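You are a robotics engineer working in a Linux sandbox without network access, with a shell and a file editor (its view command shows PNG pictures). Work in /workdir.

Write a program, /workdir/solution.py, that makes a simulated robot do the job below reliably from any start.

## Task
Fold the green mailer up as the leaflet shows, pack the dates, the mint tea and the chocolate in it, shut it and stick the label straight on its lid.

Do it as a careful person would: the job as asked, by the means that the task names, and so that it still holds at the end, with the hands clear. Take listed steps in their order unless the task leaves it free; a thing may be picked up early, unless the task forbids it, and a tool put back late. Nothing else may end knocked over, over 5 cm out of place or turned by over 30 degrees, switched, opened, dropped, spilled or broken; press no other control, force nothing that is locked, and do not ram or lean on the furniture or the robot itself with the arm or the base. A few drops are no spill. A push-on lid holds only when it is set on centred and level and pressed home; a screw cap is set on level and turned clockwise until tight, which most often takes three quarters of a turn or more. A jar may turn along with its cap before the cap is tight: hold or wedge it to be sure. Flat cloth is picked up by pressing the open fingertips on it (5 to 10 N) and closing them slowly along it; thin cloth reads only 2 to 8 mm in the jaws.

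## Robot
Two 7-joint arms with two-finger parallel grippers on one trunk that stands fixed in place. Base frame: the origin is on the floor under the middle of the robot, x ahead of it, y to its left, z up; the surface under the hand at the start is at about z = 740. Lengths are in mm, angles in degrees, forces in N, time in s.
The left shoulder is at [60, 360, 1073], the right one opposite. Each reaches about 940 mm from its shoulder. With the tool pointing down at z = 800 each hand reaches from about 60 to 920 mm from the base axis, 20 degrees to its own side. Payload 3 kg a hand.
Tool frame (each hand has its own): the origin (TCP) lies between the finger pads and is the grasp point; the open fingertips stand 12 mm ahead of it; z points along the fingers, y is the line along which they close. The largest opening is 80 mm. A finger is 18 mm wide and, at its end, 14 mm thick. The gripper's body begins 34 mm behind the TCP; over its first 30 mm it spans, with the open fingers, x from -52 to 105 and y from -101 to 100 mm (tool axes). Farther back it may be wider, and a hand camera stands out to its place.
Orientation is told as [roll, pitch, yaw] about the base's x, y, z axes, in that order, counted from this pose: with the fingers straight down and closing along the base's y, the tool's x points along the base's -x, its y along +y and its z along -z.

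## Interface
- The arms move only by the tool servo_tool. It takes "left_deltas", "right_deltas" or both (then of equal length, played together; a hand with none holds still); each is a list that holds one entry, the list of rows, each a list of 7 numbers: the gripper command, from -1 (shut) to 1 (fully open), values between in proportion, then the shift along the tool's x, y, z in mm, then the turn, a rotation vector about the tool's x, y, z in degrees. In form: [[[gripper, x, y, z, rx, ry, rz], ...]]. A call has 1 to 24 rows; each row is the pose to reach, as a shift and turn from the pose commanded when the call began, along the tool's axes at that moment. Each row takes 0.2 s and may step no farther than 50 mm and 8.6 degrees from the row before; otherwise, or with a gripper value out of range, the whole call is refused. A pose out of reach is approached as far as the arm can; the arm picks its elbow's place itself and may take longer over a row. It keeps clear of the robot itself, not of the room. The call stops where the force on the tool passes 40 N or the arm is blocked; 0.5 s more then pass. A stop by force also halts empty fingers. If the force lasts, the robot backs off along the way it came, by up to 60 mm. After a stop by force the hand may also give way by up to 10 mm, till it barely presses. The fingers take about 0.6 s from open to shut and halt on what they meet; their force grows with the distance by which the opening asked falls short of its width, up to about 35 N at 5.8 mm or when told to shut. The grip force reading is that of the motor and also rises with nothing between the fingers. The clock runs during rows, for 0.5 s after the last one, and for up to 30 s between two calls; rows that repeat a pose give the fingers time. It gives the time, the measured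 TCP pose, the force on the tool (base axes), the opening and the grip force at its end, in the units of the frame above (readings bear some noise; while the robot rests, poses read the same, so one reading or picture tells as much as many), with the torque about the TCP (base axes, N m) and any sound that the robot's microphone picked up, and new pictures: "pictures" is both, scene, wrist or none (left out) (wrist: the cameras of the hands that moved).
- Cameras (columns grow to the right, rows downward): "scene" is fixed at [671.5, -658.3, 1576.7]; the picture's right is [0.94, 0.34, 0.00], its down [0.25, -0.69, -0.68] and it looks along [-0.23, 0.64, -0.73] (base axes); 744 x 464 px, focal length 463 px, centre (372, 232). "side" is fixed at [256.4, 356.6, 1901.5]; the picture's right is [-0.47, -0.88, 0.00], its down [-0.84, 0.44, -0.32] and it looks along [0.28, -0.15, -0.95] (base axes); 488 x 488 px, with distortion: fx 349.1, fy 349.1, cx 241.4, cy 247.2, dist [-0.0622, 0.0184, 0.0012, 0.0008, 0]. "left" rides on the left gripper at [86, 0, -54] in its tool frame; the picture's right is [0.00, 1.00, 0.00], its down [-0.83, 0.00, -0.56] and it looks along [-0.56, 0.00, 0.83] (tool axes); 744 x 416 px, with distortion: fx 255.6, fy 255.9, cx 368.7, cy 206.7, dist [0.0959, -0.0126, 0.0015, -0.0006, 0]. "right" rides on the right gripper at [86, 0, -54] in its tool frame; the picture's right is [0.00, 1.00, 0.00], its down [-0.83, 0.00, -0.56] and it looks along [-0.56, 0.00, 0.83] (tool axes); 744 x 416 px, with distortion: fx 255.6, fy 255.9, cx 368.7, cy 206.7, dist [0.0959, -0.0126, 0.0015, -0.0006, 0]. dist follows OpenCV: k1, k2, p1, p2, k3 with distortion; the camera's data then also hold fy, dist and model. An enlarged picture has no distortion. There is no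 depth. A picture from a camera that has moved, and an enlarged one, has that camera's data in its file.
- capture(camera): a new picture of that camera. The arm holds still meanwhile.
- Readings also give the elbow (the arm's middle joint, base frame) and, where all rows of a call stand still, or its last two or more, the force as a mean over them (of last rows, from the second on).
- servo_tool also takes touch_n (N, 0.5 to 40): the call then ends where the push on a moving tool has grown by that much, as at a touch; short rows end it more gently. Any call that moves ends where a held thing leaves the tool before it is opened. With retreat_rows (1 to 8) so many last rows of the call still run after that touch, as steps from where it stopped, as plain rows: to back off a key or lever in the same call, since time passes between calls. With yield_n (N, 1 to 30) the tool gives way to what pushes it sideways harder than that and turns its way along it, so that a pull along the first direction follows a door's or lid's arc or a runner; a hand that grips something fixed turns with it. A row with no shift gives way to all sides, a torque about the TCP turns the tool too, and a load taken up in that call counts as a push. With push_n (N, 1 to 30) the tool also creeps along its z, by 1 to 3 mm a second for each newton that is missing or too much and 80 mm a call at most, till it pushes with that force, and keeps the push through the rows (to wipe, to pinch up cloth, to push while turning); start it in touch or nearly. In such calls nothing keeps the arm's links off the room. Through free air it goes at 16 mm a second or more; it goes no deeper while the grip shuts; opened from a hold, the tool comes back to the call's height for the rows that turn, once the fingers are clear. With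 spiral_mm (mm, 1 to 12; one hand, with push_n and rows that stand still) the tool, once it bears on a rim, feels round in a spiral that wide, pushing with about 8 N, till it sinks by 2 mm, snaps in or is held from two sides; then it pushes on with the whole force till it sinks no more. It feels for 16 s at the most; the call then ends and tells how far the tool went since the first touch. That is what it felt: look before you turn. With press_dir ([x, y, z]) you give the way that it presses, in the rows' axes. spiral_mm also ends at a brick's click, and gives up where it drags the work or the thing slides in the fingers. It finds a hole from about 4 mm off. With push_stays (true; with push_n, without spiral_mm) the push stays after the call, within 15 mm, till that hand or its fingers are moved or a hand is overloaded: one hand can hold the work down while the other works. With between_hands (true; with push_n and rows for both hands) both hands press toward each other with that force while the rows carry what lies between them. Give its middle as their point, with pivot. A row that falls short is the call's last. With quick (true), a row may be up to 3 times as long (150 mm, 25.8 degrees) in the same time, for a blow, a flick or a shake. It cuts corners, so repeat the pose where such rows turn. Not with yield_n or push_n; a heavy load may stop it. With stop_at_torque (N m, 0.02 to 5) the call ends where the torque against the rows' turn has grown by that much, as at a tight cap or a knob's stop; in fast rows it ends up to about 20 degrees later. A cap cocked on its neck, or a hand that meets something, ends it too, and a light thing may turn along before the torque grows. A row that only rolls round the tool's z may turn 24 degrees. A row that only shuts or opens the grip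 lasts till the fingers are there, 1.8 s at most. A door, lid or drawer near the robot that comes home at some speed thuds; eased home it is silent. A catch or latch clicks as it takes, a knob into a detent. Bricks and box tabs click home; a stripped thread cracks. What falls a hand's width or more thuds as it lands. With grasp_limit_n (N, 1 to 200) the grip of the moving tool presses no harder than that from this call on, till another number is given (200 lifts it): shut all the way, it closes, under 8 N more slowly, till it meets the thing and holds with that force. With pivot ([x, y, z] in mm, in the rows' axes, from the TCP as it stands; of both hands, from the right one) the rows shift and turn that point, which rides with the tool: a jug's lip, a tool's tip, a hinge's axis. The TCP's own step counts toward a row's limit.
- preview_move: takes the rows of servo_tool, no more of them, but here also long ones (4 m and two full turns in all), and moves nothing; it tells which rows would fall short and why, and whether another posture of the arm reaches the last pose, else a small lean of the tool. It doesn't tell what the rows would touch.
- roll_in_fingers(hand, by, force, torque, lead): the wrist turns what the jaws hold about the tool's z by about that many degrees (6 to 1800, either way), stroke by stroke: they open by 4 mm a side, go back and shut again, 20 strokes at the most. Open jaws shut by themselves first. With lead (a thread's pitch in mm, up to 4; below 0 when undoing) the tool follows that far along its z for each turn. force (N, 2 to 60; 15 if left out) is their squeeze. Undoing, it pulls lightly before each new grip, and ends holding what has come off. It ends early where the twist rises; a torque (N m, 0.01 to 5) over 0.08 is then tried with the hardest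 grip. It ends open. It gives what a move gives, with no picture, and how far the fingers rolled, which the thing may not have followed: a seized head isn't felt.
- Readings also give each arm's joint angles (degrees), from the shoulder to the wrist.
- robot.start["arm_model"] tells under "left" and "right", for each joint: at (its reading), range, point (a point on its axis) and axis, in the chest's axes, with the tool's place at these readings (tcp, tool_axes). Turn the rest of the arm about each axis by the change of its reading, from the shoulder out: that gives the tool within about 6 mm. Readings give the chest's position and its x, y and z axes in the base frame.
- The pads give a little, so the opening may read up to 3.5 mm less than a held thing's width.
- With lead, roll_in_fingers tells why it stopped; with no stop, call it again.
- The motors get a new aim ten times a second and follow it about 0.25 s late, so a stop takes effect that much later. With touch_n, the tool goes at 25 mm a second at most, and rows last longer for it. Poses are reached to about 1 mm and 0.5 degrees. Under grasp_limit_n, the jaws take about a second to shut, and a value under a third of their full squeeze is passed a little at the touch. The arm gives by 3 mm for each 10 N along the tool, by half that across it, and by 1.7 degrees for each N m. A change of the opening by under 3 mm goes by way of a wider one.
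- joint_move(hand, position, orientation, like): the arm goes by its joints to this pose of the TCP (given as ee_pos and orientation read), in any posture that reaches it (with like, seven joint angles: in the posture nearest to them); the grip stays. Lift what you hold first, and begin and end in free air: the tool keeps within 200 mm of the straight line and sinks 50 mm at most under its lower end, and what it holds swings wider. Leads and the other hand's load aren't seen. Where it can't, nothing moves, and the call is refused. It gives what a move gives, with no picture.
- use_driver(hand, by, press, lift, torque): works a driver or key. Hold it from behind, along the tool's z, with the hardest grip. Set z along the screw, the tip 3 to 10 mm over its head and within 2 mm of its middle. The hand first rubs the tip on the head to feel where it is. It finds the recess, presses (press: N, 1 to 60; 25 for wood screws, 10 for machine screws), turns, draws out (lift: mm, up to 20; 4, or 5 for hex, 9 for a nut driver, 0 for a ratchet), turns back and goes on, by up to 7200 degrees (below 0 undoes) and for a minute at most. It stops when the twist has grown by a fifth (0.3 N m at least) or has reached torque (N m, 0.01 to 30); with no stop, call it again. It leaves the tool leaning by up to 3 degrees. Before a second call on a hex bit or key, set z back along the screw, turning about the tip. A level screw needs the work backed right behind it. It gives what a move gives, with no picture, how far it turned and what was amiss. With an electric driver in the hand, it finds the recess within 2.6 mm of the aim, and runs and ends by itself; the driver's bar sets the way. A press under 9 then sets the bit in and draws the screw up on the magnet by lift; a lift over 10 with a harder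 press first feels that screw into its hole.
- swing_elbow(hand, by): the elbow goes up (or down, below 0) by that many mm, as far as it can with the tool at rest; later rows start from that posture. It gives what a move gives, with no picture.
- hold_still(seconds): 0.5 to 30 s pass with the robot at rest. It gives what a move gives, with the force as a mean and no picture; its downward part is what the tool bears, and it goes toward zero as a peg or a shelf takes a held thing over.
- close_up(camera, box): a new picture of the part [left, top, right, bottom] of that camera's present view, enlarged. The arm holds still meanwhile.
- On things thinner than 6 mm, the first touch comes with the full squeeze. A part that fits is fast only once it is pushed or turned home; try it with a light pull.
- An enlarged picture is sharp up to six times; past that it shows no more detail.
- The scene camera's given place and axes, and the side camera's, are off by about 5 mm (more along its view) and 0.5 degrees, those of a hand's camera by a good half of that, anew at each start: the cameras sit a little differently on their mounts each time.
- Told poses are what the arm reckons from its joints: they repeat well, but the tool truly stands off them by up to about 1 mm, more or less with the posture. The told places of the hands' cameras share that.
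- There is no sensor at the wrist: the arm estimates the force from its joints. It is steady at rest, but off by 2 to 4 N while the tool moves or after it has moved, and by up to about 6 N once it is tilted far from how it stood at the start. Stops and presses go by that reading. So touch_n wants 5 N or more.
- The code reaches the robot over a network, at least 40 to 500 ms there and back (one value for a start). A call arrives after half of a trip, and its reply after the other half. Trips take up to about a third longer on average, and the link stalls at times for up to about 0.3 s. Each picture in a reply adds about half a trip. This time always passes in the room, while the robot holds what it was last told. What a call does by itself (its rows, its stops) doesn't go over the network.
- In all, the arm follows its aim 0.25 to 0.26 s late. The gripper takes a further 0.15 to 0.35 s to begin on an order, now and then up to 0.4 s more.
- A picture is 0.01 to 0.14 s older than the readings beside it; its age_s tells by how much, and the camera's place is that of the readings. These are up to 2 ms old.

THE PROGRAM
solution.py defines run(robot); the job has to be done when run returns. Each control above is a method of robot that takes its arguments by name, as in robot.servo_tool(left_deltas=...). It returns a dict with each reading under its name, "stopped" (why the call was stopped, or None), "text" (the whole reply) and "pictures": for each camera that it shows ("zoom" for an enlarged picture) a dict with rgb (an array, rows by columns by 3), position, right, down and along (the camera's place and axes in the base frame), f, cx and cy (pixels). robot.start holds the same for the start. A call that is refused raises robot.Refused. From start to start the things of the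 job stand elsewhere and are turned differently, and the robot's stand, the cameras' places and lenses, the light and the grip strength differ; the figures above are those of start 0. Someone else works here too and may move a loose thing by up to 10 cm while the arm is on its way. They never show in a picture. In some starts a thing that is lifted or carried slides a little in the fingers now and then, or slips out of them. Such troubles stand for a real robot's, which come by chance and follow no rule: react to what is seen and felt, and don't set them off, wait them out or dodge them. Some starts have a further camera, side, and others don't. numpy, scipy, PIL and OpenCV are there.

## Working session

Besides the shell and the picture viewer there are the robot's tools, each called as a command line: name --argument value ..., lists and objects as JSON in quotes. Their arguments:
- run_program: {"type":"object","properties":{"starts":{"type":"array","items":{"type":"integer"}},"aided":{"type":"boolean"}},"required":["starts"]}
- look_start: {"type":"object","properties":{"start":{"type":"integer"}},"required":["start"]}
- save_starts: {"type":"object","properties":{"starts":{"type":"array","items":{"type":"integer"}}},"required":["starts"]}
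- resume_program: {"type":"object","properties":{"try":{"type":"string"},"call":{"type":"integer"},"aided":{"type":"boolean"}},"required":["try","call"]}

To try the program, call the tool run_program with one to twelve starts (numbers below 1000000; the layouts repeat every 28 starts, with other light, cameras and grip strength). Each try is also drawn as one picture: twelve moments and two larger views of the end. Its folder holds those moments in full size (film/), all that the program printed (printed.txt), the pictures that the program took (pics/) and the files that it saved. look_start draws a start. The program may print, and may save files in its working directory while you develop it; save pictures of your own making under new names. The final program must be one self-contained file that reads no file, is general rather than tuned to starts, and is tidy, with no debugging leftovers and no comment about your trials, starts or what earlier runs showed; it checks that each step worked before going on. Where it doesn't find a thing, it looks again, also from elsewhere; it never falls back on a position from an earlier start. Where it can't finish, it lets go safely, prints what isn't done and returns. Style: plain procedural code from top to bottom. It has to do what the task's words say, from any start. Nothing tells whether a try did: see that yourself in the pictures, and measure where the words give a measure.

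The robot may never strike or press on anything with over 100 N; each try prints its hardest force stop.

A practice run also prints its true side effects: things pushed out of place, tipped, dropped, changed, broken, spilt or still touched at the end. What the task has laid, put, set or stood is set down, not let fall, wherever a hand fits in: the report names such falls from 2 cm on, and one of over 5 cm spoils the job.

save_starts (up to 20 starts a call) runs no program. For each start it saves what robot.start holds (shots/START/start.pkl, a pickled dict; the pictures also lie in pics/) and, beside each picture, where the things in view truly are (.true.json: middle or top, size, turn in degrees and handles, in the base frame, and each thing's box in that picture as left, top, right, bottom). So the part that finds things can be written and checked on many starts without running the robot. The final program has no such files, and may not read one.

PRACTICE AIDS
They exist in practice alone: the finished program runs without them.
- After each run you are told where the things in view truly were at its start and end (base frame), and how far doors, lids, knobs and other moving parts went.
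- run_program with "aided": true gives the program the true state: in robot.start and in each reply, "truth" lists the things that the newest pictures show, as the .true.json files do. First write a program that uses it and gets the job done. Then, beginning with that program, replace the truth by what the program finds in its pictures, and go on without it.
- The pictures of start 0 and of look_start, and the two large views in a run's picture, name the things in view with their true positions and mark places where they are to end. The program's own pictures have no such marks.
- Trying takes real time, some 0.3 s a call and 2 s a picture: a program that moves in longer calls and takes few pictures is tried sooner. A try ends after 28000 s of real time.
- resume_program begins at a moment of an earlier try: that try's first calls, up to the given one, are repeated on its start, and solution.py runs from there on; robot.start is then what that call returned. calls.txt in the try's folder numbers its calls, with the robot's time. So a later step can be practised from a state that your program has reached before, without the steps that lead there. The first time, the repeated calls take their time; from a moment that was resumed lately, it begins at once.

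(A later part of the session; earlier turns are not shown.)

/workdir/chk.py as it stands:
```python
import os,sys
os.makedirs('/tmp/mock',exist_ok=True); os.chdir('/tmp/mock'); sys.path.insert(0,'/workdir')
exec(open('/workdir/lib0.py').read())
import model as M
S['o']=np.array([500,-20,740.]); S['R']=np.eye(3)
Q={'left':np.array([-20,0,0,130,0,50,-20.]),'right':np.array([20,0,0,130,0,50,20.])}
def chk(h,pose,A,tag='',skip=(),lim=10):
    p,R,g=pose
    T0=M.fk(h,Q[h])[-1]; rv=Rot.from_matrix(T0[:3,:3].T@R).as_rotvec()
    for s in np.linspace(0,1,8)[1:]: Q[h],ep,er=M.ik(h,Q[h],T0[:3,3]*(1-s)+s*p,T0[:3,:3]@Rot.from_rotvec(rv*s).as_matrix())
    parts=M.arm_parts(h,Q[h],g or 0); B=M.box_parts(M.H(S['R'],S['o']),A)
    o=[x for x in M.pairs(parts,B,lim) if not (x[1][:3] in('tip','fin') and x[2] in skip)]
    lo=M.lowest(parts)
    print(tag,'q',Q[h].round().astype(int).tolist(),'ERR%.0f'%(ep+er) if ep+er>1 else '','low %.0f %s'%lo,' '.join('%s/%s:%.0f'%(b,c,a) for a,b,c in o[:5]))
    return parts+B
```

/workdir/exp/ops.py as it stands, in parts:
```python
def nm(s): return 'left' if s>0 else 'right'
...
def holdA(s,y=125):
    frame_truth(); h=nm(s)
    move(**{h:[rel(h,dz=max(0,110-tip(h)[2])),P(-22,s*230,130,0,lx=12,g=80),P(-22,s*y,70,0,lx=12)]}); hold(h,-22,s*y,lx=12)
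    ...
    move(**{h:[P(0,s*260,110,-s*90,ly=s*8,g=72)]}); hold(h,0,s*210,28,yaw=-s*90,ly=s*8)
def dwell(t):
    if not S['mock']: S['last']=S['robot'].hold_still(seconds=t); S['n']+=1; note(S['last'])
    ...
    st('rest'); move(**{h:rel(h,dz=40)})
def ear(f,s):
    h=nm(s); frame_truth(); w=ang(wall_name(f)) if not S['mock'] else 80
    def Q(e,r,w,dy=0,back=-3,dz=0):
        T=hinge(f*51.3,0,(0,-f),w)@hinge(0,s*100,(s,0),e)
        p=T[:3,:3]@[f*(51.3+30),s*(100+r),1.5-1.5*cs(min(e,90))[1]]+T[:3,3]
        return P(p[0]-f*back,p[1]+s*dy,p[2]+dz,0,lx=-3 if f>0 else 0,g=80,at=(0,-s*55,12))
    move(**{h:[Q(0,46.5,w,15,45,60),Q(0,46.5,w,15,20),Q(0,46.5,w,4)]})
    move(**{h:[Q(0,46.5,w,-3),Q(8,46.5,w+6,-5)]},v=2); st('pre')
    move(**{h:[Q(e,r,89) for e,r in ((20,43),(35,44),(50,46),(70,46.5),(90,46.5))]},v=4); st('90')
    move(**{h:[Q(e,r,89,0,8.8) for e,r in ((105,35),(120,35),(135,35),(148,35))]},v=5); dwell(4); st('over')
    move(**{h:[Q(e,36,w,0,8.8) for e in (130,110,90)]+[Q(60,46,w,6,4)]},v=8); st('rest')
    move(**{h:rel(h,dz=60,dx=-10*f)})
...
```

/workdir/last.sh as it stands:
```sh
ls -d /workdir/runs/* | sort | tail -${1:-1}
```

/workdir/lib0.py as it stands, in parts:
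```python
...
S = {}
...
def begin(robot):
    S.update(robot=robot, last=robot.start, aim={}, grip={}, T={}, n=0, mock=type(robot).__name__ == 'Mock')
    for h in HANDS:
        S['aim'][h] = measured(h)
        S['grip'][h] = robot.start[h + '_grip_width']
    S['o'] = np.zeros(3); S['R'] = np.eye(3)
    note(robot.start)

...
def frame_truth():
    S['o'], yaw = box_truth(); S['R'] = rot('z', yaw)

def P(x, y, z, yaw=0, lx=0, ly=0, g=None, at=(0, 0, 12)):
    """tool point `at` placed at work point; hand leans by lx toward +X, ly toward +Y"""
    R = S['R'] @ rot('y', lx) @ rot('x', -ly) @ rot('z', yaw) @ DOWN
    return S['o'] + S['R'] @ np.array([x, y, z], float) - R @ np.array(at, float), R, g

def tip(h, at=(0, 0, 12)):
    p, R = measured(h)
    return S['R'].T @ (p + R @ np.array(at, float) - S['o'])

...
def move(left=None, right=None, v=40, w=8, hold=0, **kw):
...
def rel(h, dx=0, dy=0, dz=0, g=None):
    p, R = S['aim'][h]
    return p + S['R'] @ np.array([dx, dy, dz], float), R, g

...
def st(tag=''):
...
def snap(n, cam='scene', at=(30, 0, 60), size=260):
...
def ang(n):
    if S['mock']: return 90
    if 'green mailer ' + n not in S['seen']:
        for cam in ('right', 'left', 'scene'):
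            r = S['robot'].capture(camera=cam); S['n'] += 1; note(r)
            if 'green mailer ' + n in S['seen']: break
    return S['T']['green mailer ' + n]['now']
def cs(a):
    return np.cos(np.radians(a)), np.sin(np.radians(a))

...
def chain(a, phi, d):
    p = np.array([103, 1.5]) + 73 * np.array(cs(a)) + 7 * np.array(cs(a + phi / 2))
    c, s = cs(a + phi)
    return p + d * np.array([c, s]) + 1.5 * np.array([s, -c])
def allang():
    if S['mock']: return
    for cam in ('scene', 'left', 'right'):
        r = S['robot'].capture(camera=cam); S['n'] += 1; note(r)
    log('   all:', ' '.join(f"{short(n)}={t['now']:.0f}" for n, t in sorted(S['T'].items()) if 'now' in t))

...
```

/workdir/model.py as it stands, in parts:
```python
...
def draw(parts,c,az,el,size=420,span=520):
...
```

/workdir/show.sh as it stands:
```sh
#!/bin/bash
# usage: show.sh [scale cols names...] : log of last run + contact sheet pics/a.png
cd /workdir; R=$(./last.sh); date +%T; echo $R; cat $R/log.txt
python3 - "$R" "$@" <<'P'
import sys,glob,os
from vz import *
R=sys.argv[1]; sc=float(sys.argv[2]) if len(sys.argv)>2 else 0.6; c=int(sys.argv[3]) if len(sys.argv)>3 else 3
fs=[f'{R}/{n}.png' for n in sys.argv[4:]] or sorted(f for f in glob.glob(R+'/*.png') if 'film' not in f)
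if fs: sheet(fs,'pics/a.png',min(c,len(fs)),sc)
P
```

```bash
cd /workdir && ./show.sh 0.6 4
```

```text
13:05:02
/workdir/runs/032_start5
   ! 5 stopped in row 8 (right hand): the force on the tool passed its limit at 40 N (the readings are from after the stop); the commanded pose is now the measured one
[5] drag t=12 L[129.7,236.0,199.7] F[1,0,-1] g0 R[22.5,-51.7,3.5] F[0,-3,2] g80 box[-8,-62,1] y-88 t0
[6] dragged t=13 R[23.1,-51.6,63.1] F[0,0,1] g80
[10] hold t=23 L[147.7,293.0,200.0] F[0,-1,-1] g0 R[-21.2,-125.1,4.8] F[-8,-6,26] g80
[12] pre t=30 L[216.3,132.7,1.2] F[7,1,1] g0 box[-1,1,1] y-88 t0
[14] 50 t=38 L[163.5,132.1,115.8] F[4,3,2] g0 BW=39 LLW=17 L=11
[15] rest t=40 L[224.9,131.2,58.4] F[-1,0,-1] g0 BW=11 LLW=4 L=-1
[18] pre t=47 L[216.9,135.3,2.9] F[13,6,2] g0 R[-19.4,-126.1,4.7] F[-4,-7,24] g80 box[-3,0,1] y-86 t0 LLW=3
[20] 50 t=55 L[161.3,131.1,113.0] F[3,0,-3] g0 BW=42 LLW=10 L=8
[21] rest t=58 L[225.1,131.1,59.3] F[1,0,-3] g0 R[-19.0,-125.9,4.7] F[-7,-6,28] g80 BW=13 LLW=5 L=-1
[24] pre t=68 L[-131.0,45.5,1.4] F[-12,5,5] g0 R[-15.6,-125.6,4.8] F[0,-8,27] g80 box[6,0,1] y-88 t0
[26] 50 t=74 L[-110.1,46.0,49.5] F[-9,8,3] g0 R[-14.6,-125.5,4.7] F[1,-4,25] g80 box[8,0,1] y-89 t0 FW=41
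[27] rest t=76 L[-148.9,43.1,32.0] F[2,1,-1] g0 box[8,0,1] y-88 t0 FW=18
[33] hold t=89 L[-157.5,41.3,101.9] F[0,-1,-1] g0 R[0.3,-209.0,4.0] F[-7,3,28] g72 box[-2,-1,2] y-88 t0 BW=14
[36] 130 t=99 L[-33.0,-36.6,46.1] F[-2,-1,3] g0 R[3.8,-208.6,4.0] F[-4,0,28] g72 box[5,0,1] y-89 t0 FW=124
[37] over t=102 L[-20.3,-36.2,34.3] F[-10,2,16] g0 R[2.8,-208.4,4.1] F[0,2,26] g72 box[3,0,1] y-90 t0 FW=142 LFE=-9 RFE=-9
[38] waited t=111 L[-18.5,-36.6,32.4] F[-5,0,9] g0 FW=146 LFE=-21 RFE=-21
[39] rest t=113 L[-92.5,-35.5,53.8] F[1,1,1] g0 FW=86 LFE=-8 RFE=-8
[45] 130 t=135 L[30.3,-19.6,39.3] F[0,1,1] g0 R[3.1,-208.3,4.1] F[-4,0,29] g72 box[-2,0,1] y-89 t0 BW=127 L=1
[46] over t=137 L[22.9,-20.2,29.5] F[9,2,14] g0 R[1.4,-208.3,4.1] F[-3,1,29] g72 BW=140 LBE=-6 RBE=-6
[47] waited t=146 L[21.2,-20.1,27.4] F[6,1,9] g0 BW=144 LBE=-18 RBE=-18
[49] rest t=154 L[145.9,-19.0,211.5] F[-2,0,0] g0 BW=84 RBE=-6
   all: BW=84 FW=86 LBE=-18 LFE=-8 LIW=-0 LLW=5 LOW=0 LWT=-0 L=1 RBE=-6 RFE=-8 RIW=1 RLW=-0 ROW=-0 RWT=-1 TF=1
[56] pre t=167 L[-47.9,202.9,30.8] F[-2,27,6] g76 R[1.5,-209.7,4.0] F[0,-6,27] g72 box[-1,-1,2] y-89 t0 FW=89 LBE=-6 LFE=-3
[57] 90 t=171 L[-8.9,156.2,32.2] F[1,0,-1] g80 R[0.9,-210.2,4.3] F[-3,-6,26] g72 box[-6,-3,2] y-88 t0 FW=87 LFE=20
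[59] over t=178 L[-23.2,125.8,31.5] F[2,0,-1] g80
[60] rest t=181 L[-10.8,184.5,34.0] F[1,-1,1] g80
[63] pre t=188 L[49.4,200.3,33.3] F[3,11,4] g78 R[3.4,-207.1,4.3] F[-4,-6,28] g72 BW=73 LBE=3 LLW=3
[64] 90 t=192 L[8.5,156.3,32.2] F[1,0,0] g80 BW=77 LBE=-1
[66] over t=200 L[22.7,125.7,32.1] F[0,1,0] g80 BW=74
[67] rest t=202 L[10.8,184.7,35.6] F[1,-1,-2] g80
   all: BW=74 FW=87 LBE=-1 LFE=20 LIW=-0 LLW=3 LOW=0 LWT=-0 L=1 RBE=-6 RFE=-8 RIW=1 RLW=-0 ROW=-0 RWT=-1 TF=1
[76] hold t=217 L[0.9,183.9,95.2] F[0,1,-1] g80 R[-22.1,-126.3,4.7] F[-8,-6,25] g80 box[0,0,1] y-88 t0
[78] pre t=223 L[-19.4,306.7,2.0] F[2,15,4] g78
[79] 40 t=227 L[-18.7,269.8,96.0] F[2,-1,-2] g80 R[-21.7,-126.6,4.9] F[-2,-6,26] g80 box[1,0,1] y-88 t0
[81] pre t=232 L[-19.3,306.1,2.4] F[0,19,4] g77
[82] 40 t=237 L[-18.4,267.6,94.0] F[0,2,-1] g80 box[0,-1,1] y-88 t0 LWT=5
[84] pre t=243 L[-19.1,305.4,2.4] F[1,23,4] g77 box[1,0,1] y-88 t0 LIW=-2
[85] 40 t=247 L[-18.2,265.7,93.3] F[1,3,-2] g80 R[-21.4,-126.5,4.8] F[-4,-10,27] g80 box[1,-1,1] y-88 t0 LWT=7
```

```bash
cd /workdir
cat > /tmp/c1.py <<'E'
exec(open('/workdir/chk.py').read())
from PIL import Image
for ox,oy in ((400,0),(450,0),(500,0),(450,80),(450,-80)):
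  S['o']=np.array([ox,oy,740.]); Q['left']=np.array([-20,0,0,130,0,50,-20.])
  A=dict(FW=85,BW=85)
  import io,contextlib
  with contextlib.redirect_stdout(io.StringIO()):
    chk('left',P(0,200,120,0,g=50),A)
    for k in range(1,7): chk('left',P(0,200,120,15*k,ly=50*k/6,g=50),A)
  pa=chk('left',P(45,132,13,90,ly=50,g=50),A,f'{ox},{oy} a',skip=('LBE','LFE'))
  A.update(LFE=135,LBE=135)
  pb=chk('left',P(0,83,13,90,ly=50,g=40),A,'   b',skip=('LBE','LFE'))
Image.fromarray(np.hstack([M.draw(p,S['o']+[0,150,120],az,el,500,620) for p,az,el in ((pa,0,5),(pb,0,5),(pb,60,40))])).save('/workdir/pics/a.png')
E
python3 /tmp/c1.py
```

```text
400,0 a q [9, 27, 9, 141, 95, 44, 15]  low 10 blk cam/LLW:2 tip+/LOW:5 blk/LIW:7 stalk/LLW:10
   b q [12, 26, 14, 144, 107, 40, 11]  low 10 blk body/LLW:3 l7/LLW:4 tip+/B:5 tip-/B:5 body/LBE:6
450,0 a q [4, 31, 12, 133, 88, 42, 21]  low 10 blk cam/LLW:2 tip+/LOW:5 blk/LIW:7 stalk/LLW:10
   b q [7, 30, 17, 137, 99, 38, 16]  low 10 blk body/LLW:3 l7/LLW:4 tip+/B:5 tip-/B:5 body/LBE:6
500,0 a q [0, 36, 14, 125, 81, 41, 28]  low 10 blk cam/LLW:2 tip+/LOW:5 blk/LIW:7 stalk/LLW:10
   b q [2, 34, 20, 130, 90, 36, 23]  low 10 blk body/LLW:3 l7/LLW:4 tip+/B:5 tip-/B:5 body/LBE:6
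450,80 a q [-1, 30, 6, 135, 80, 48, 20]  low 10 blk cam/LLW:2 tip+/LOW:5 blk/LIW:7 stalk/LLW:10
   b q [1, 27, 12, 141, 90, 43, 15]  low 10 blk body/LLW:3 l7/LLW:4 tip+/B:5 tip-/B:5 body/LBE:6
450,-80 a q [7, 35, 19, 128, 94, 35, 23]  low 10 blk cam/LLW:2 tip+/LOW:5 blk/LIW:7 stalk/LLW:10
   b q [11, 35, 23, 130, 105, 31, 18]  low 10 blk body/LLW:3 l7/LLW:4 tip+/B:5 tip-/B:5 body/LBE:6
```

View /workdir/pics/a.png

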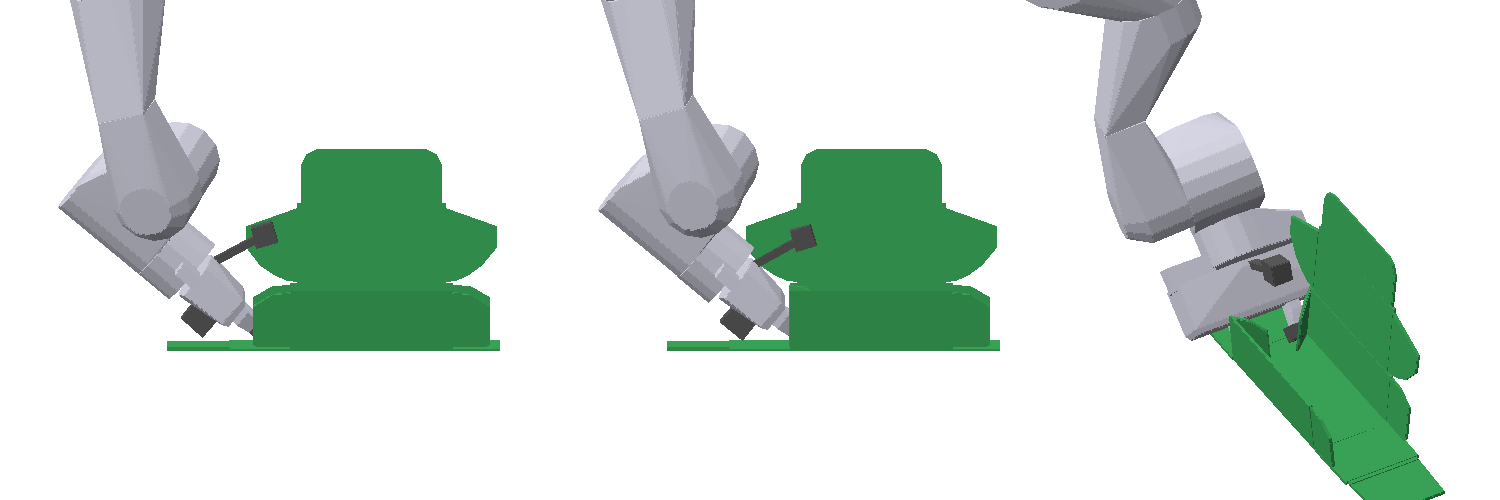

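```bash
cd /workdir && python3 - <<'E'
s=open('exp/ops.py').read()
b=s.index('def ear(')
s=s[:b]+'''def ears(s):
    h=nm(s); frame_truth()
    def Q(x,y,g,z=11.3): return P(x,s*y,z,s*90,ly=s*52,g=g)
    move(**{h:[P(0,s*230,110,0,ly=s*15,g=80),Q(-28,200,80,60),Q(-28,165,80,20)]})
    for f in (-1,1):
        move(**{h:[Q(f*28,158,80),Q(f*28,141,80)]},v=8)
        move(**{h:[Q(f*28,y,g) for y,g in ((141,70),(141,60),(140,50),(139,42),(138,34),(136,26),(134,18),(131,10))]+[Q(f*24,126,10),Q(f*20,123,10)]},hold=5); st('bent')
        move(**{h:[Q(f*20,158,10),Q(f*10,158,10 if f<0 else 80)]},v=10); st('rest')
    move(**{h:[Q(0,158,80),Q(0,132,80)]},v=10)
    move(**{h:[Q(0,y,g) for y,g in ((130,70),(128,60),(125,50),(121,40),(116,30),(106,30))]},v=4); st('90')
    move(**{h:Q(0,83,30)},v=4); dwell(5); st('over'); snap('e',h)
    move(**{h:[Q(0,160,30),Q(0,220,30,80)]},v=15); st('rest'); allang()
def roll(s):
    h=nm(s); frame_truth()
    def F(u,z,ly=-2,g=80): return P(-18,s*u,z,0,ly=s*ly,g=g,at=(0,-s*55,12))
    def A(a,r,g): return P(-20,s*(103+r*cs(a)[0]+1.5*cs(a)[1]),1.2+r*cs(a)[1],0,ly=s*3.5,g=g,at=(0,s*28,12))
    for lim in (3,5):
        move(**{h:[rel(h,dz=30),P(-20,s*225,100,0,g=76)]}); p=A(0,150,76)
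        move(**{h:(p[0]+[0,0,8],)+p[1:]}); move(**{h:p},v=2); st('down')
        move(**{h:A(0,150,0)},hold=3,grasp_limit_n=lim); st('pre')
        for aa in ((3,6,10),(20,30),(40,50,60)):
            move(**{h:[A(a,150,0) for a in aa]},v=8); st(f'{aa[-1]}')
        g=S['last'][h+'_grip_width']; dwell(2)
        move(**{h:[A(a,150,g) for a in (50,40,30,22)]+[A(22,150,80)]},v=12,hold=2,grasp_limit_n=200); st('rest')
        if ang(h+' outer wall')>15: break
        frame_truth()
    else: return False
    a0=ang(h+' outer wall') if not S['mock'] else 28
    def E(a,out,z): return F(103+149*cs(a)[0]+out,149*cs(a)[1]+z)
    move(**{h:[rel(h,dz=50),E(a0,12,40),E(a0,12,-18)]})
    move(**{h:[E(a,-3 if a<60 else 0,-19) for a in np.arange(a0,85,10)]+[F(104.5,130)]},v=8); st('90'); allang(); snap('a')
    move(**{h:[F(*chain(91,p,50),0) for p in range(15,110,15)]},v=5); st('phi')
    def G(z,g,u=100,l=0): return P(-12,s*u,z,0,ly=s*l,g=g)
    for z,g in ((55,78),(45,66),(38,50),(34,35),(34,20),(34,11),(30,11),(27,11),(27,0)):
        move(**{h:G(z,g)},v=4,hold=2); st(f'z{z} g{g}')
    move(**{h:G(34,40)},hold=3); st('open')
    move(**{h:G(130,40)},v=15); st('up'); allang(); snap('c'); snap('d',h)
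'''
open('exp/ops.py','w').write(s)
E
cat > exp/e19.py <<'E'
def run(robot):
    begin(robot); frame_truth(); s=1; h=nm(s); k=nm(-s)
    move(**{h:[P(100,s*270,270,-s*90),P(0,s*230,150,0,g=80)]})
    ears(s)
    move(**{k:[rel(k,dz=130),P(-22,-s*230,130,0,lx=12,g=80)]})
    holdA(-s)
    roll(s)
E
cat lib0.py exp/ops.py exp/e19.py > solution.py && python3 mock.py 032:50 | grep -v plug
```

```text
3 line [290, 255]  table(5,blk,L)
4 line [290, 256]  table(5,blk,L)
5 line [290, 257]  table(5,blk,L)
6 line [290, 255]  table(5,blk,L)
7 line [290, 256]  table(5,blk,L)
8 line [290, 257]  table(5,blk,L)
9 line [290, 258]  table(5,blk,L)
10 line [290, 259]  table(5,blk,L)
11 line [290, 260]  table(5,blk,L)
12 line [290, 261]  table(5,blk,L)
calls 40 time 100
```

resume_program --try "032_start5" --call 50 --aided true

```text
start 5: the program ran to its end; ended at 265 s after 40 calls; force stops 1, the hardest at 40 N; side effects: parcel is still touched; parcel right side is still touched; parcel right roll is still touched; picture: runs/033_start5/film.png
truly, at the start (base frame, mm): green mailer middle [445.0, 16.0, 741.0], turned -88.0 degrees; dates middle [592.0, 603.0, 757.0], turned -13.0 degrees; green mailer inside top [449.0, 16.0, 743.0], turned -88.0 degrees; mint tea middle [573.0, 520.0, 757.0], turned -13.0 degrees; chocolate middle [553.0, 438.0, 757.0], turned -13.0 degrees; label middle [482.0, -319.0, 815.0], turned -104.0 degrees; green mailer back wall middle [533.0, 19.0, 741.0], turned to -0.0 degrees (shut 90.0, open 0.0); green mailer lid middle [619.0, 22.0, 741.0], turned to -0.0 degrees (shut 90.0, open 0.0); green mailer right back ear middle [535.0, -104.0, 741.0], turned to 0.0 degrees (shut 90.0, open 0.0); green mailer right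 lid wing middle [622.0, -97.0, 741.0], turned to 0.0 degrees (shut 90.0, open 0.0); green mailer left back ear middle [527.0, 142.0, 741.0], turned to 0.0 degrees (shut 90.0, open 0.0); green mailer right outer wall middle [449.0, -124.0, 741.0], turned to -0.0 degrees (shut 90.0, open 0.0); green mailer left lid wing middle [614.0, 141.0, 741.0], turned to 0.0 degrees (shut 90.0, open 0.0); green mailer front wall middle [357.0, 13.0, 741.0], turned to -0.0 degrees (shut 90.0, open 0.0); green mailer left outer wall middle [440.0, 156.0, 741.0], turned to -0.0 degrees (shut 90.0, open 0.0); green mailer tuck flap middle [702.0, 25.0, 741.0], turned to -0.0 degrees (shut 90.0, open 0.0)
truly, at the end (base frame, mm): green mailer middle [457.0, 23.0, 741.0], turned -90.0 degrees; dates middle [592.0, 603.0, 757.0], turned -13.0 degrees; green mailer inside top [461.0, 23.0, 743.0], turned -90.0 degrees; mint tea middle [573.0, 520.0, 757.0], turned -13.0 degrees; chocolate middle [553.0, 438.0, 757.0], turned -13.0 degrees; label middle [482.0, -320.0, 815.0], turned -104.0 degrees; green mailer right outer wall middle [458.0, -117.0, 741.0], turned to -0.0 degrees (shut 90.0, open 0.0); green mailer right front ear middle [398.0, -100.0, 776.0], turned to -8.2 degrees (shut 90.0, open 0.0); green mailer right wall top middle [458.0, -157.0, 741.0], turned to 0.4 degrees (shut 90.0, open 0.0); green mailer left inner wall middle [456.0, 242.0, 742.0], turned to -0.4 degrees (shut 90.0, open 0.0); green mailer left wall top middle [456.0, 203.0, 742.0], turned to -0.4 degrees (shut 90.0, open 0.0); green mailer right back ear middle [518.0, -99.0, 775.0], turned to -6.2 degrees (shut 90.0, open 0.0); green mailer right inner wall middle [458.0, -196.0, 742.0], turned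 to 0.5 degrees (shut 90.0, open 0.0); green mailer left outer wall middle [456.0, 163.0, 742.0], turned to 0.4 degrees (shut 90.0, open 0.0); green mailer left front ear middle [422.0, 126.0, 780.0], turned to 81.7 degrees (shut 90.0, open 0.0); green mailer left back ear middle [493.0, 128.0, 780.0], turned to 76.0 degrees (shut 90.0, open 0.0)
truly, parts that move: green mailer back wall turns from 90 (shut) to 0 (open) degrees: -0 at the start, -0 to 144.4 on the way, 144.4 at the end; green mailer lid turns from 90 (shut) to 0 (open) degrees: -0 at the start, -1.1 to 11.9 on the way, 1.4 at the end; green mailer right back ear turns from 90 (shut) to 0 (open) degrees: 0 at the start, -18.3 to 0 on the way, -6.2 at the end; green mailer right lid wing turns from 90 (shut) to 0 (open) degrees: 0 at the start, 0 to 0 on the way, -0 at the end; green mailer left back ear turns from 90 (shut) to 0 (open) degrees: 0 at the start, -18.3 to 130.4 on the way, 76 at the end; green mailer right outer wall turns from 90 (shut) to 0 (open) degrees: -0 at the start, -0.1 to 0.2 on the way, -0 at the end; green mailer left lid wing turns from 90 (shut) to 0 (open) degrees: 0 at the start, 0 to 16.8 on the way, 4.6 at the end; green mailer front wall turns from 90 (shut) to 0 (open) degrees: -0 at the start, -0 to 145.7 on the way, 81 at the end
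```

```bash
cd /workdir && ./show.sh 0.6 4
```

```text
13:16:09
/workdir/runs/033_start5
[4] bent t=171 L[-19.7,126.7,12.1] F[-1,8,1] g12 R[1.6,-208.5,4.2] F[-4,1,27] g72 box[0,0,2] y-89 t0 BW=84 FW=90 LBE=-6 LFE=53 RBE=-6 RFE=-8
   ! 5 stopped in row 3 (left hand): the held thing left the tool; the commanded pose is now the measured one
[5] rest t=172 L[-19.8,136.3,11.8] F[1,2,2] g9 FW=89 LFE=44
[7] bent t=179 L[19.8,125.8,11.0] F[0,7,0] g12 R[1.7,-208.5,4.2] F[-2,-2,26] g72 FW=87 LBE=54 LFE=25
   ! 8 stopped in row 3 (left hand): the held thing left the tool; the commanded pose is now the measured one
[8] rest t=180 L[20.1,137.2,11.9] F[0,1,1] g10 box[2,0,2] y-90 t0 LBE=46
[10] 90 t=185 L[-0.3,106.3,11.5] F[2,4,0] g30 BW=81 FW=84 LBE=90 LFE=92
[12] over t=192 L[-0.4,83.3,10.9] F[0,4,-1] g30 box[2,-1,2] y-90 t0 LBE=130 LFE=140
[14] rest t=196 L[-0.6,219.3,79.4] F[1,1,0] g30 BW=79 FW=81 LBE=76 LFE=82
   all: BW=79 FW=81 LBE=76 LFE=82 LIW=-0 LLW=5 LOW=0 LWT=-0 L=1 RBE=-6 RFE=-8 RIW=1 RLW=-0 ROW=-0 RWT=-1 TF=1
[22] hold t=209 L[-5.5,218.8,79.5] F[0,1,0] g30 R[-24.7,-125.7,4.6] F[-8,-8,28] g80 box[0,0,1] y-90 t0
[25] down t=216 L[-20.4,224.0,3.4] F[-2,1,4] g75 R[-24.4,-125.6,4.6] F[-7,-4,24] g80
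[26] pre t=223 L[-20.5,225.6,2.8] F[-1,6,2] g56 R[-24.3,-125.6,4.6] F[-7,-5,27] g80
[27] 10 t=225 L[-21.1,221.9,28.6] F[0,1,0] g48
[28] 30 t=228 L[-21.4,204.7,76.9] F[-1,0,0] g16
[29] 60 t=231 L[-21.0,150.3,132.7] F[0,2,-2] g0 LLW=5
[31] rest t=238 L[-20.8,213.3,58.2] F[1,1,0] g80 box[1,0,1] y-90 t0
[34] down t=244 L[-20.3,223.7,3.3] F[1,0,2] g76
[35] pre t=250 L[-21.0,226.6,2.6] F[1,8,4] g54
[36] 10 t=252 L[-20.7,221.7,28.6] F[3,-3,0] g42
[37] 30 t=255 L[-21.0,204.6,77.2] F[2,0,-1] g0
[38] 60 t=258 L[-20.7,150.6,132.3] F[1,0,0] g0 R[-24.3,-125.3,5.0] F[-2,-4,26] g80
[40] rest t=265 L[-21.0,214.1,58.6] F[1,0,0] g80
```

```bash
cd /workdir && python3 - <<'E'
s=open('exp/ops.py').read()
a=s.index("    def A(a,r,g)"); b=s.index("    a0=ang(h+' outer wall')")
s=s[:a]+'''    def A(a,x,z=0.5,r=135): return P(-46.2+x,s*(103+r*cs(a)[0]),z+r*cs(a)[1],-s*90,lx=2,g=0,at=(0,s*15,12))
    for pre in (3,5):
        move(**{h:[A(0,-8,100),A(0,-8,10)]}); move(**{h:[A(0,-4),A(0,pre)]},v=2); st('pre')
        for aa in ((2,5,10,20,30),(40,50,60,70)):
            move(**{h:[A(a,pre+min(a,30)/10,r=135-min(a,25)/12) for a in aa]},v=8); st(f'{aa[-1]}')
        dwell(2)
        move(**{h:[A(a,pre,r=133) for a in (60,50,40)]+[A(35,-10)]},v=12); st('rest')
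        if ang(h+' outer wall')>15: break
        frame_truth()
    else: return False
'''+s[b:]
s=s.replace("[rel(h,dz=50),E(a0,12,40)","[rel(h,dz=70),E(a0,12,50)")
open('exp/ops.py','w').write(s)
E
cat > exp/e19.py <<'E'
def run(robot):
    begin(robot); frame_truth(); s=1; h=nm(s); k=nm(-s)
    move(**{h:[P(0,s*240,120,0,g=0),P(-40,s*240,120,-s*90)]})
    roll(s)
E
cat lib0.py exp/ops.py exp/e19.py > solution.py && python3 mock.py 033:22 | grep -v plug
```

```text
calls 22 time 54
```

resume_program --try "033_start5" --call 72 --aided true

```text
start 5: the program ran to its end; ended at 249 s after 14 calls; force stops 0; side effects: parcel is still touched; parcel right side is still touched; parcel right roll is still touched; picture: runs/034_start5/film.png
truly, at the start (base frame, mm): green mailer middle [445.0, 16.0, 741.0], turned -88.0 degrees; dates middle [592.0, 603.0, 757.0], turned -13.0 degrees; green mailer inside top [449.0, 16.0, 743.0], turned -88.0 degrees; mint tea middle [573.0, 520.0, 757.0], turned -13.0 degrees; chocolate middle [553.0, 438.0, 757.0], turned -13.0 degrees; label middle [482.0, -319.0, 815.0], turned -104.0 degrees; green mailer back wall middle [533.0, 19.0, 741.0], turned to -0.0 degrees (shut 90.0, open 0.0); green mailer lid middle [619.0, 22.0, 741.0], turned to -0.0 degrees (shut 90.0, open 0.0); green mailer right back ear middle [535.0, -104.0, 741.0], turned to 0.0 degrees (shut 90.0, open 0.0); green mailer right lid wing middle [622.0, -97.0, 741.0], turned to 0.0 degrees (shut 90.0, open 0.0); green mailer left back ear middle [527.0, 142.0, 741.0], turned to 0.0 degrees (shut 90.0, open 0.0); green mailer right outer wall middle [449.0, -124.0, 741.0], turned to -0.0 degrees (shut 90.0, open 0.0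); green mailer left lid wing middle [614.0, 141.0, 741.0], turned to 0.0 degrees (shut 90.0, open 0.0); green mailer front wall middle [357.0, 13.0, 741.0], turned to -0.0 degrees (shut 90.0, open 0.0); green mailer left outer wall middle [440.0, 156.0, 741.0], turned to -0.0 degrees (shut 90.0, open 0.0); green mailer tuck flap middle [702.0, 25.0, 741.0], turned to -0.0 degrees (shut 90.0, open 0.0)
truly, at the end (base frame, mm): green mailer middle [460.0, 23.0, 741.0], turned -91.0 degrees; dates middle [592.0, 603.0, 757.0], turned -13.0 degrees; green mailer inside top [464.0, 23.0, 743.0], turned -91.0 degrees; mint tea middle [573.0, 520.0, 757.0], turned -13.0 degrees; chocolate middle [553.0, 438.0, 757.0], turned -13.0 degrees; label middle [482.0, -320.0, 815.0], turned -104.0 degrees; green mailer right outer wall middle [459.0, -117.0, 741.0], turned to -0.0 degrees (shut 90.0, open 0.0); green mailer right front ear middle [399.0, -99.0, 776.0], turned to -8.2 degrees (shut 90.0, open 0.0); green mailer right wall top middle [458.0, -157.0, 741.0], turned to 0.4 degrees (shut 90.0, open 0.0); green mailer right back ear middle [520.0, -100.0, 775.0], turned to -6.3 degrees (shut 90.0, open 0.0); green mailer right inner wall middle [458.0, -196.0, 742.0], turned to 0.5 degrees (shut 90.0, open 0.0); green mailer left inner wall middle [463.0, 242.0, 743.0], turned to -0.0 degrees (shut 90.0, open 0.0); green mailer left wall top middle [463.0, 203.0, 742.0], turned to -0.1 degrees (shut 90.0, open 0.0); green mailer left front ear middle [427.0, 127.0, 780.0], turned to 81.7 degrees (shut 90.0, open 0.0); green mailer front wall middle [403.0, 24.0, 777.0], turned to 81.1 degrees (shut 90.0, open 0.0); green mailer left outer wall middle [462.0, 163.0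, 742.0], turned to 0.6 degrees (shut 90.0, open 0.0)
truly, parts that move: green mailer back wall turns from 90 (shut) to 0 (open) degrees: -0 at the start, -0 to 85 on the way, 78.9 at the end; green mailer lid turns from 90 (shut) to 0 (open) degrees: -0 at the start, -0 to 1.4 on the way, 1.4 at the end; green mailer right back ear turns from 90 (shut) to 0 (open) degrees: 0 at the start, -6.3 to 0 on the way, -6.3 at the end; green mailer right lid wing turns from 90 (shut) to 0 (open) degrees: 0 at the start, 0 to 0 on the way, -0 at the end; green mailer left back ear turns from 90 (shut) to 0 (open) degrees: 0 at the start, -6.3 to 130.4 on the way, 76 at the end; green mailer right outer wall turns from 90 (shut) to 0 (open) degrees: -0 at the start, -0 to 0.2 on the way, -0 at the end; green mailer left lid wing turns from 90 (shut) to 0 (open) degrees: 0 at the start, 0 to 0 on the way, 0 at the end; green mailer front wall turns from 90 (shut) to 0 (open) degrees: -0 at the start, -0 to 89.9 on the way, 81.1 at the end
```

```bash
cd /workdir && ./show.sh 0.8 3
```

```text
13:19:26
/workdir/runs/034_start5
[4] pre t=221 L[-59.0,238.4,1.0] F[-2,2,0] g0 R[-23.9,-125.3,4.8] F[-6,-4,27] g80 box[1,0,1] y-90 t0 BW=79 FW=81 LFE=82 RBE=-6 RFE=-8
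[5] 30 t=224 L[-55.2,218.0,67.5] F[0,0,-2] g0 box[2,0,1] y-90 t0
[6] 70 t=227 L[-55.4,148.6,126.0] F[2,0,-2] g0 LBE=76
[8] rest t=232 L[-71.3,214.0,78.3] F[3,-1,-1] g0
[10] pre t=238 L[-56.6,238.4,0.8] F[-3,1,-1] g0 box[2,0,1] y-90 t0
[11] 30 t=240 L[-53.5,218.0,67.5] F[2,0,0] g0 box[3,0,1] y-91 t0
[12] 70 t=244 L[-53.0,148.3,125.6] F[1,1,-3] g0
[14] rest t=249 L[-71.0,213.8,77.9] F[4,0,0] g0 box[2,0,1] y-91 t0
```

```bash
cd /workdir && python3 - <<'E'
s=open('exp/ops.py').read()
a=s.index("    def A(a,x,z=0.5"); b=s.index("    a0=ang(h+' outer wall')")
s=s[:a]+'''    k=nm(-s)
    def A(a,r,z=0): return P(-30,s*(103+r*cs(a)[0]+1.5*cs(a)[1]),z+r*cs(a)[1],s*90,ly=s*52,g=0,at=(6.5,0,12))
    move(**{k:Pin(-s,30,8)},v=8); st('lifted')
    move(**{h:[A(0,175,60),A(0,160,22),A(0,156,15),A(0,140,15)]},v=10); st('under'); snap('u')
    move(**{k:Pin(-s,0),h:A(14,140)},v=6); bear(k,18); st('down')
    for aa in ((20,30,40),(50,60,70,78)):
        move(**{h:[A(a,140-a/10) for a in aa]},v=10); st(f'{aa[-1]}')
    dwell(2)
    move(**{h:[A(a,135) for a in (60,50,40,30)]+[A(30,175)]},v=13); st('rest')
    move(**{h:[rel(h,dz=70),P(-18,s*300,160,0,g=80)]}); frame_truth()
'''+s[b:]
s=s.replace("[rel(h,dz=70),E(a0,12,50)","[E(a0,12,40)")
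s=s.replace("def dwell(t)",'''def bear(h,f):
    move(**{h:rel(h)},hold=5,push_n=f,push_stays=True,press_dir=(S['aim'][h][1].T@[0,0,-1.]).tolist())
def Pin(s,dz=0,lx=0,g=0,x=-51.3): return P(x,s*60,52+dz,-s*90,lx=lx,g=g)
def holdP(s):
    h=nm(s); move(**{h:rel(h,dz=max(0,110-tip(h)[2]))}); frame_truth()
    move(**{h:[Pin(s,55,-3,50,-60),Pin(s,0,-3,50,-58)]},v=13); move(**{h:Pin(s)},hold=3); bear(h,18); st('pinch')
def dwell(t)''')
open('exp/ops.py','w').write(s)
E
cat > exp/e19.py <<'E'
def run(robot):
    begin(robot); frame_truth(); s=1; h=nm(s); k=nm(-s)
    move(**{k:[rel(k,dz=30),rel(k,dz=100,dy=-s*130),P(-60,-s*220,130,s*90,g=50)]})
    holdP(-s)
    roll(s)
E
cat lib0.py exp/ops.py exp/e19.py > solution.py && python3 mock.py 033:22 | grep -v "table(.*blk"
```

```text
17 line [295, 285]  arms(8.7, 'body', 'blk', 18)
18 line [295, 288]  arms(7.0, 'body', 'blk', 4)
19 line [295, 288]  arms(7.1, 'body', 'blk', 0)
20 line [295, 288]  arms(7.2, 'body', 'blk', 0)
21 line [295, 288]  arms(7.4, 'body', 'blk', 0)
22 line [295, 288]  arms(7.4, 'body', 'blk', 0)
23 line [295, 288]  arms(7.4, 'body', 'blk', 0)
24 line [295, 288]  arms(7.4, 'body', 'blk', 0)
25 line [295, 288]  arms(7.5, 'body', 'blk', 0)
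26 line [295, 288]  arms(7.5, 'body', 'blk', 0)
27 line [295, 289]  arms(7.4, 'body', 'blk', 0)
28 line [295, 290]  arms(7.0, 'body', 'blk', 2)
calls 28 time 68
```

resume_program --try "033_start5" --call 72 --aided true

```text
start 5: the program ran to its end; ended at 284 s after 39 calls; force stops 0; side effects: parcel front is still touched; picture: runs/035_start5/film.png
truly, at the start (base frame, mm): green mailer middle [445.0, 16.0, 741.0], turned -88.0 degrees; dates middle [592.0, 603.0, 757.0], turned -13.0 degrees; green mailer inside top [449.0, 16.0, 743.0], turned -88.0 degrees; mint tea middle [573.0, 520.0, 757.0], turned -13.0 degrees; chocolate middle [553.0, 438.0, 757.0], turned -13.0 degrees; label middle [482.0, -319.0, 815.0], turned -104.0 degrees; green mailer back wall middle [533.0, 19.0, 741.0], turned to -0.0 degrees (shut 90.0, open 0.0); green mailer lid middle [619.0, 22.0, 741.0], turned to -0.0 degrees (shut 90.0, open 0.0); green mailer right back ear middle [535.0, -104.0, 741.0], turned to 0.0 degrees (shut 90.0, open 0.0); green mailer right lid wing middle [622.0, -97.0, 741.0], turned to 0.0 degrees (shut 90.0, open 0.0); green mailer left back ear middle [527.0, 142.0, 741.0], turned to 0.0 degrees (shut 90.0, open 0.0); green mailer right outer wall middle [449.0, -124.0, 741.0], turned to -0.0 degrees (shut 90.0, open 0.0); green mailer left lid wing middle [614.0, 141.0, 741.0], turned to 0.0 degrees (shut 90.0, open 0.0); green mailer front wall middle [357.0, 13.0, 741.0], turned to -0.0 degrees (shut 90.0, open 0.0); green mailer left outer wall middle [440.0, 156.0, 741.0], turned to -0.0 degrees (shut 90.0, open 0.0); green mailer tuck flap middle [702.0, 25.0, 741.0], turned to -0.0 degrees (shut 90.0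, open 0.0)
truly, at the end (base frame, mm): green mailer middle [456.0, 23.0, 742.0], turned -90.0 degrees; dates middle [592.0, 603.0, 757.0], turned -13.0 degrees; green mailer inside top [460.0, 23.0, 743.0], turned -90.0 degrees; mint tea middle [573.0, 520.0, 757.0], turned -13.0 degrees; chocolate middle [553.0, 438.0, 757.0], turned -13.0 degrees; label middle [482.0, -320.0, 815.0], turned -104.0 degrees; green mailer front wall middle [405.0, 23.0, 778.0], turned to 90.0 degrees (shut 90.0, open 0.0); green mailer right front ear middle [402.0, -99.0, 776.0], turned to -8.1 degrees (shut 90.0, open 0.0); green mailer left inner wall middle [456.0, 141.0, 819.0], turned to 65.0 degrees (shut 90.0, open 0.0); green mailer left wall top middle [456.0, 173.0, 801.0], turned to 39.8 degrees (shut 90.0, open 0.0); green mailer left lid wing middle [543.0, 142.0, 858.0], turned to 4.5 degrees (shut 90.0, open 0.0); green mailer left front ear middle [428.0, 125.0, 776.0], turned to 86.2 degrees (shut 90.0, open 0.0); green mailer right outer wall middle [456.0, -117.0, 742.0], turned to 0.0 degrees (shut 90.0, open 0.0); green mailer left back ear middle [498.0, 129.0, 782.0], turned to 76.0 degrees (shut 90.0, open 0.0); green mailer left outer wall middle [456.0, 150.0, 770.0], turned to 50.3 degrees (shut 90.0, open 0.0); green mailer back wall middle [519.0, 23.0, 776.0], turned to 71.9 degrees (shut 90.0, open 0.0)
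truly, parts that move: green mailer back wall turns from 90 (shut) to 0 (open) degrees: -0 at the start, -0 to 78.9 on the way, 71.9 at the end; green mailer lid turns from 90 (shut) to 0 (open) degrees: -0 at the start, -0 to 0.5 on the way, 0.5 at the end; green mailer right back ear turns from 90 (shut) to 0 (open) degrees: 0 at the start, -6.3 to 0 on the way, -6.3 at the end; green mailer right lid wing turns from 90 (shut) to 0 (open) degrees: 0 at the start, 0 to 0 on the way, -0 at the end; green mailer left back ear turns from 90 (shut) to 0 (open) degrees: 0 at the start, 0 to 89.9 on the way, 76 at the end; green mailer right outer wall turns from 90 (shut) to 0 (open) degrees: -0 at the start, -0 to -0 on the way, 0 at the end; green mailer left lid wing turns from 90 (shut) to 0 (open) degrees: 0 at the start, 0 to 4.6 on the way, 4.5 at the end; green mailer front wall turns from 90 (shut) to 0 (open) degrees: -0 at the start, -0 to 90.8 on the way, 90 at the end
```

```bash
cd /workdir && ./show.sh 0.8 2
```

```text
13:23:19
/workdir/runs/035_start5
[5] pinch t=223 L[-5.3,218.7,79.5] F[1,1,1] g30 R[-50.5,-60.8,43.9] F[-5,-7,19] g3 box[0,-1,2] y-90 t0 BW=77 FW=91 LBE=76 LFE=82 RBE=-6 RFE=-8
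[6] lifted t=225 R[-53.0,-59.2,75.7] F[1,-3,0] g3 box[-9,0,18] y-90 t17 FW=81
[7] under t=229 L[-29.9,247.7,9.9] F[1,2,2] g0 BW=76 LOW=3
[11] down t=234 L[-29.8,243.7,28.4] F[0,-1,0] g0 R[-52.1,-59.5,43.7] F[0,-5,19] g3 box[-1,0,2] y-90 t0 BW=75 FW=90 LIW=5 LOW=11 LWT=6
[12] 40 t=236 L[-30.0,212.4,82.3] F[2,2,-1] g0 R[-52.4,-59.5,43.7] F[-5,-7,20] g3 box[-1,1,1] y-90 t0 LFE=84 LIW=9 LOW=33 LWT=10
[13] 78 t=239 L[-30.2,135.9,124.4] F[0,3,-2] g0 R[-52.0,-59.5,43.6] F[-2,-4,16] g3 LBE=84 LFE=88 LIW=7 LLW=5 LOW=73 LWT=7
[15] rest t=245 L[-29.6,259.3,82.5] F[0,1,0] g0 LIW=1 LOW=36 LWT=1
[18] 90 t=257 L[-18.4,159.6,131.8] F[1,2,0] g80 R[-50.6,-60.7,43.4] F[0,-5,19] g3 box[1,-1,1] y-90 t0 LIW=8 LOW=83 LWT=9
   all: BW=74 FW=90 LBE=84 LFE=89 LIW=8 LLW=5 LOW=83 LWT=9 L=0 RBE=-6 RFE=-8 RIW=0 RLW=-0 ROW=0 RWT=0
[23] phi t=264 L[-17.9,103.1,66.8] F[3,2,2] g80 R[-50.3,-60.5,43.4] F[-4,-6,16] g3 BW=74 LBE=90 LFE=90 LIW=55 LOW=90 LWT=56
[24] z55 g78 t=266 L[-12.2,99.7,55.0] F[0,1,2] g80 R[-50.2,-60.4,43.3] F[-1,-8,19] g3 LIW=52 LOW=88 LWT=71
[25] z45 g66 t=267 L[-11.9,99.6,45.0] F[1,-2,1] g66 LIW=65 LWT=74
[26] z38 g50 t=269 L[-11.7,100.1,38.6] F[1,0,3] g50 R[-50.2,-60.2,43.3] F[-2,-7,16] g3 LIW=80 LWT=72
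[27] z34 g35 t=270 L[-11.9,99.5,34.1] F[0,-2,0] g36 LIW=92 LWT=70
[28] z34 g20 t=272 L[-11.7,99.3,34.2] F[0,-4,3] g20 box[1,0,1] y-90 t0 LIW=102 LWT=69
[29] z34 g11 t=274 L[-12.1,99.5,34.3] F[1,-3,1] g11 R[-50.0,-59.7,43.2] F[1,-4,18] g3 LIW=109 LOW=90 LWT=68
[30] z30 g11 t=275 L[-11.5,99.5,32.2] F[1,-2,6] g11 BW=73 LIW=110 LWT=67
[31] z27 g11 t=276 L[-11.2,99.5,32.1] F[-2,-1,13] g11
[32] z27 g0 t=278 L[-11.0,100.5,31.8] F[-1,2,12] g9 LIW=112 LWT=68
[33] open t=280 L[-12.2,100.0,33.5] F[0,-1,-1] g40 LIW=99 LWT=60
[34] up t=282 L[-12.3,100.4,129.2] F[2,-1,0] g40 R[-50.2,-59.4,43.1] F[0,-2,14] g3 LBE=76 LFE=86 LIW=65 LOW=50 LWT=40
   all: BW=72 FW=90 LBE=76 LFE=86 LIW=65 LLW=4 LOW=50 LWT=40 L=0 RBE=-6 RFE=-8 RIW=0 RLW=-0 ROW=0 RWT=0
```

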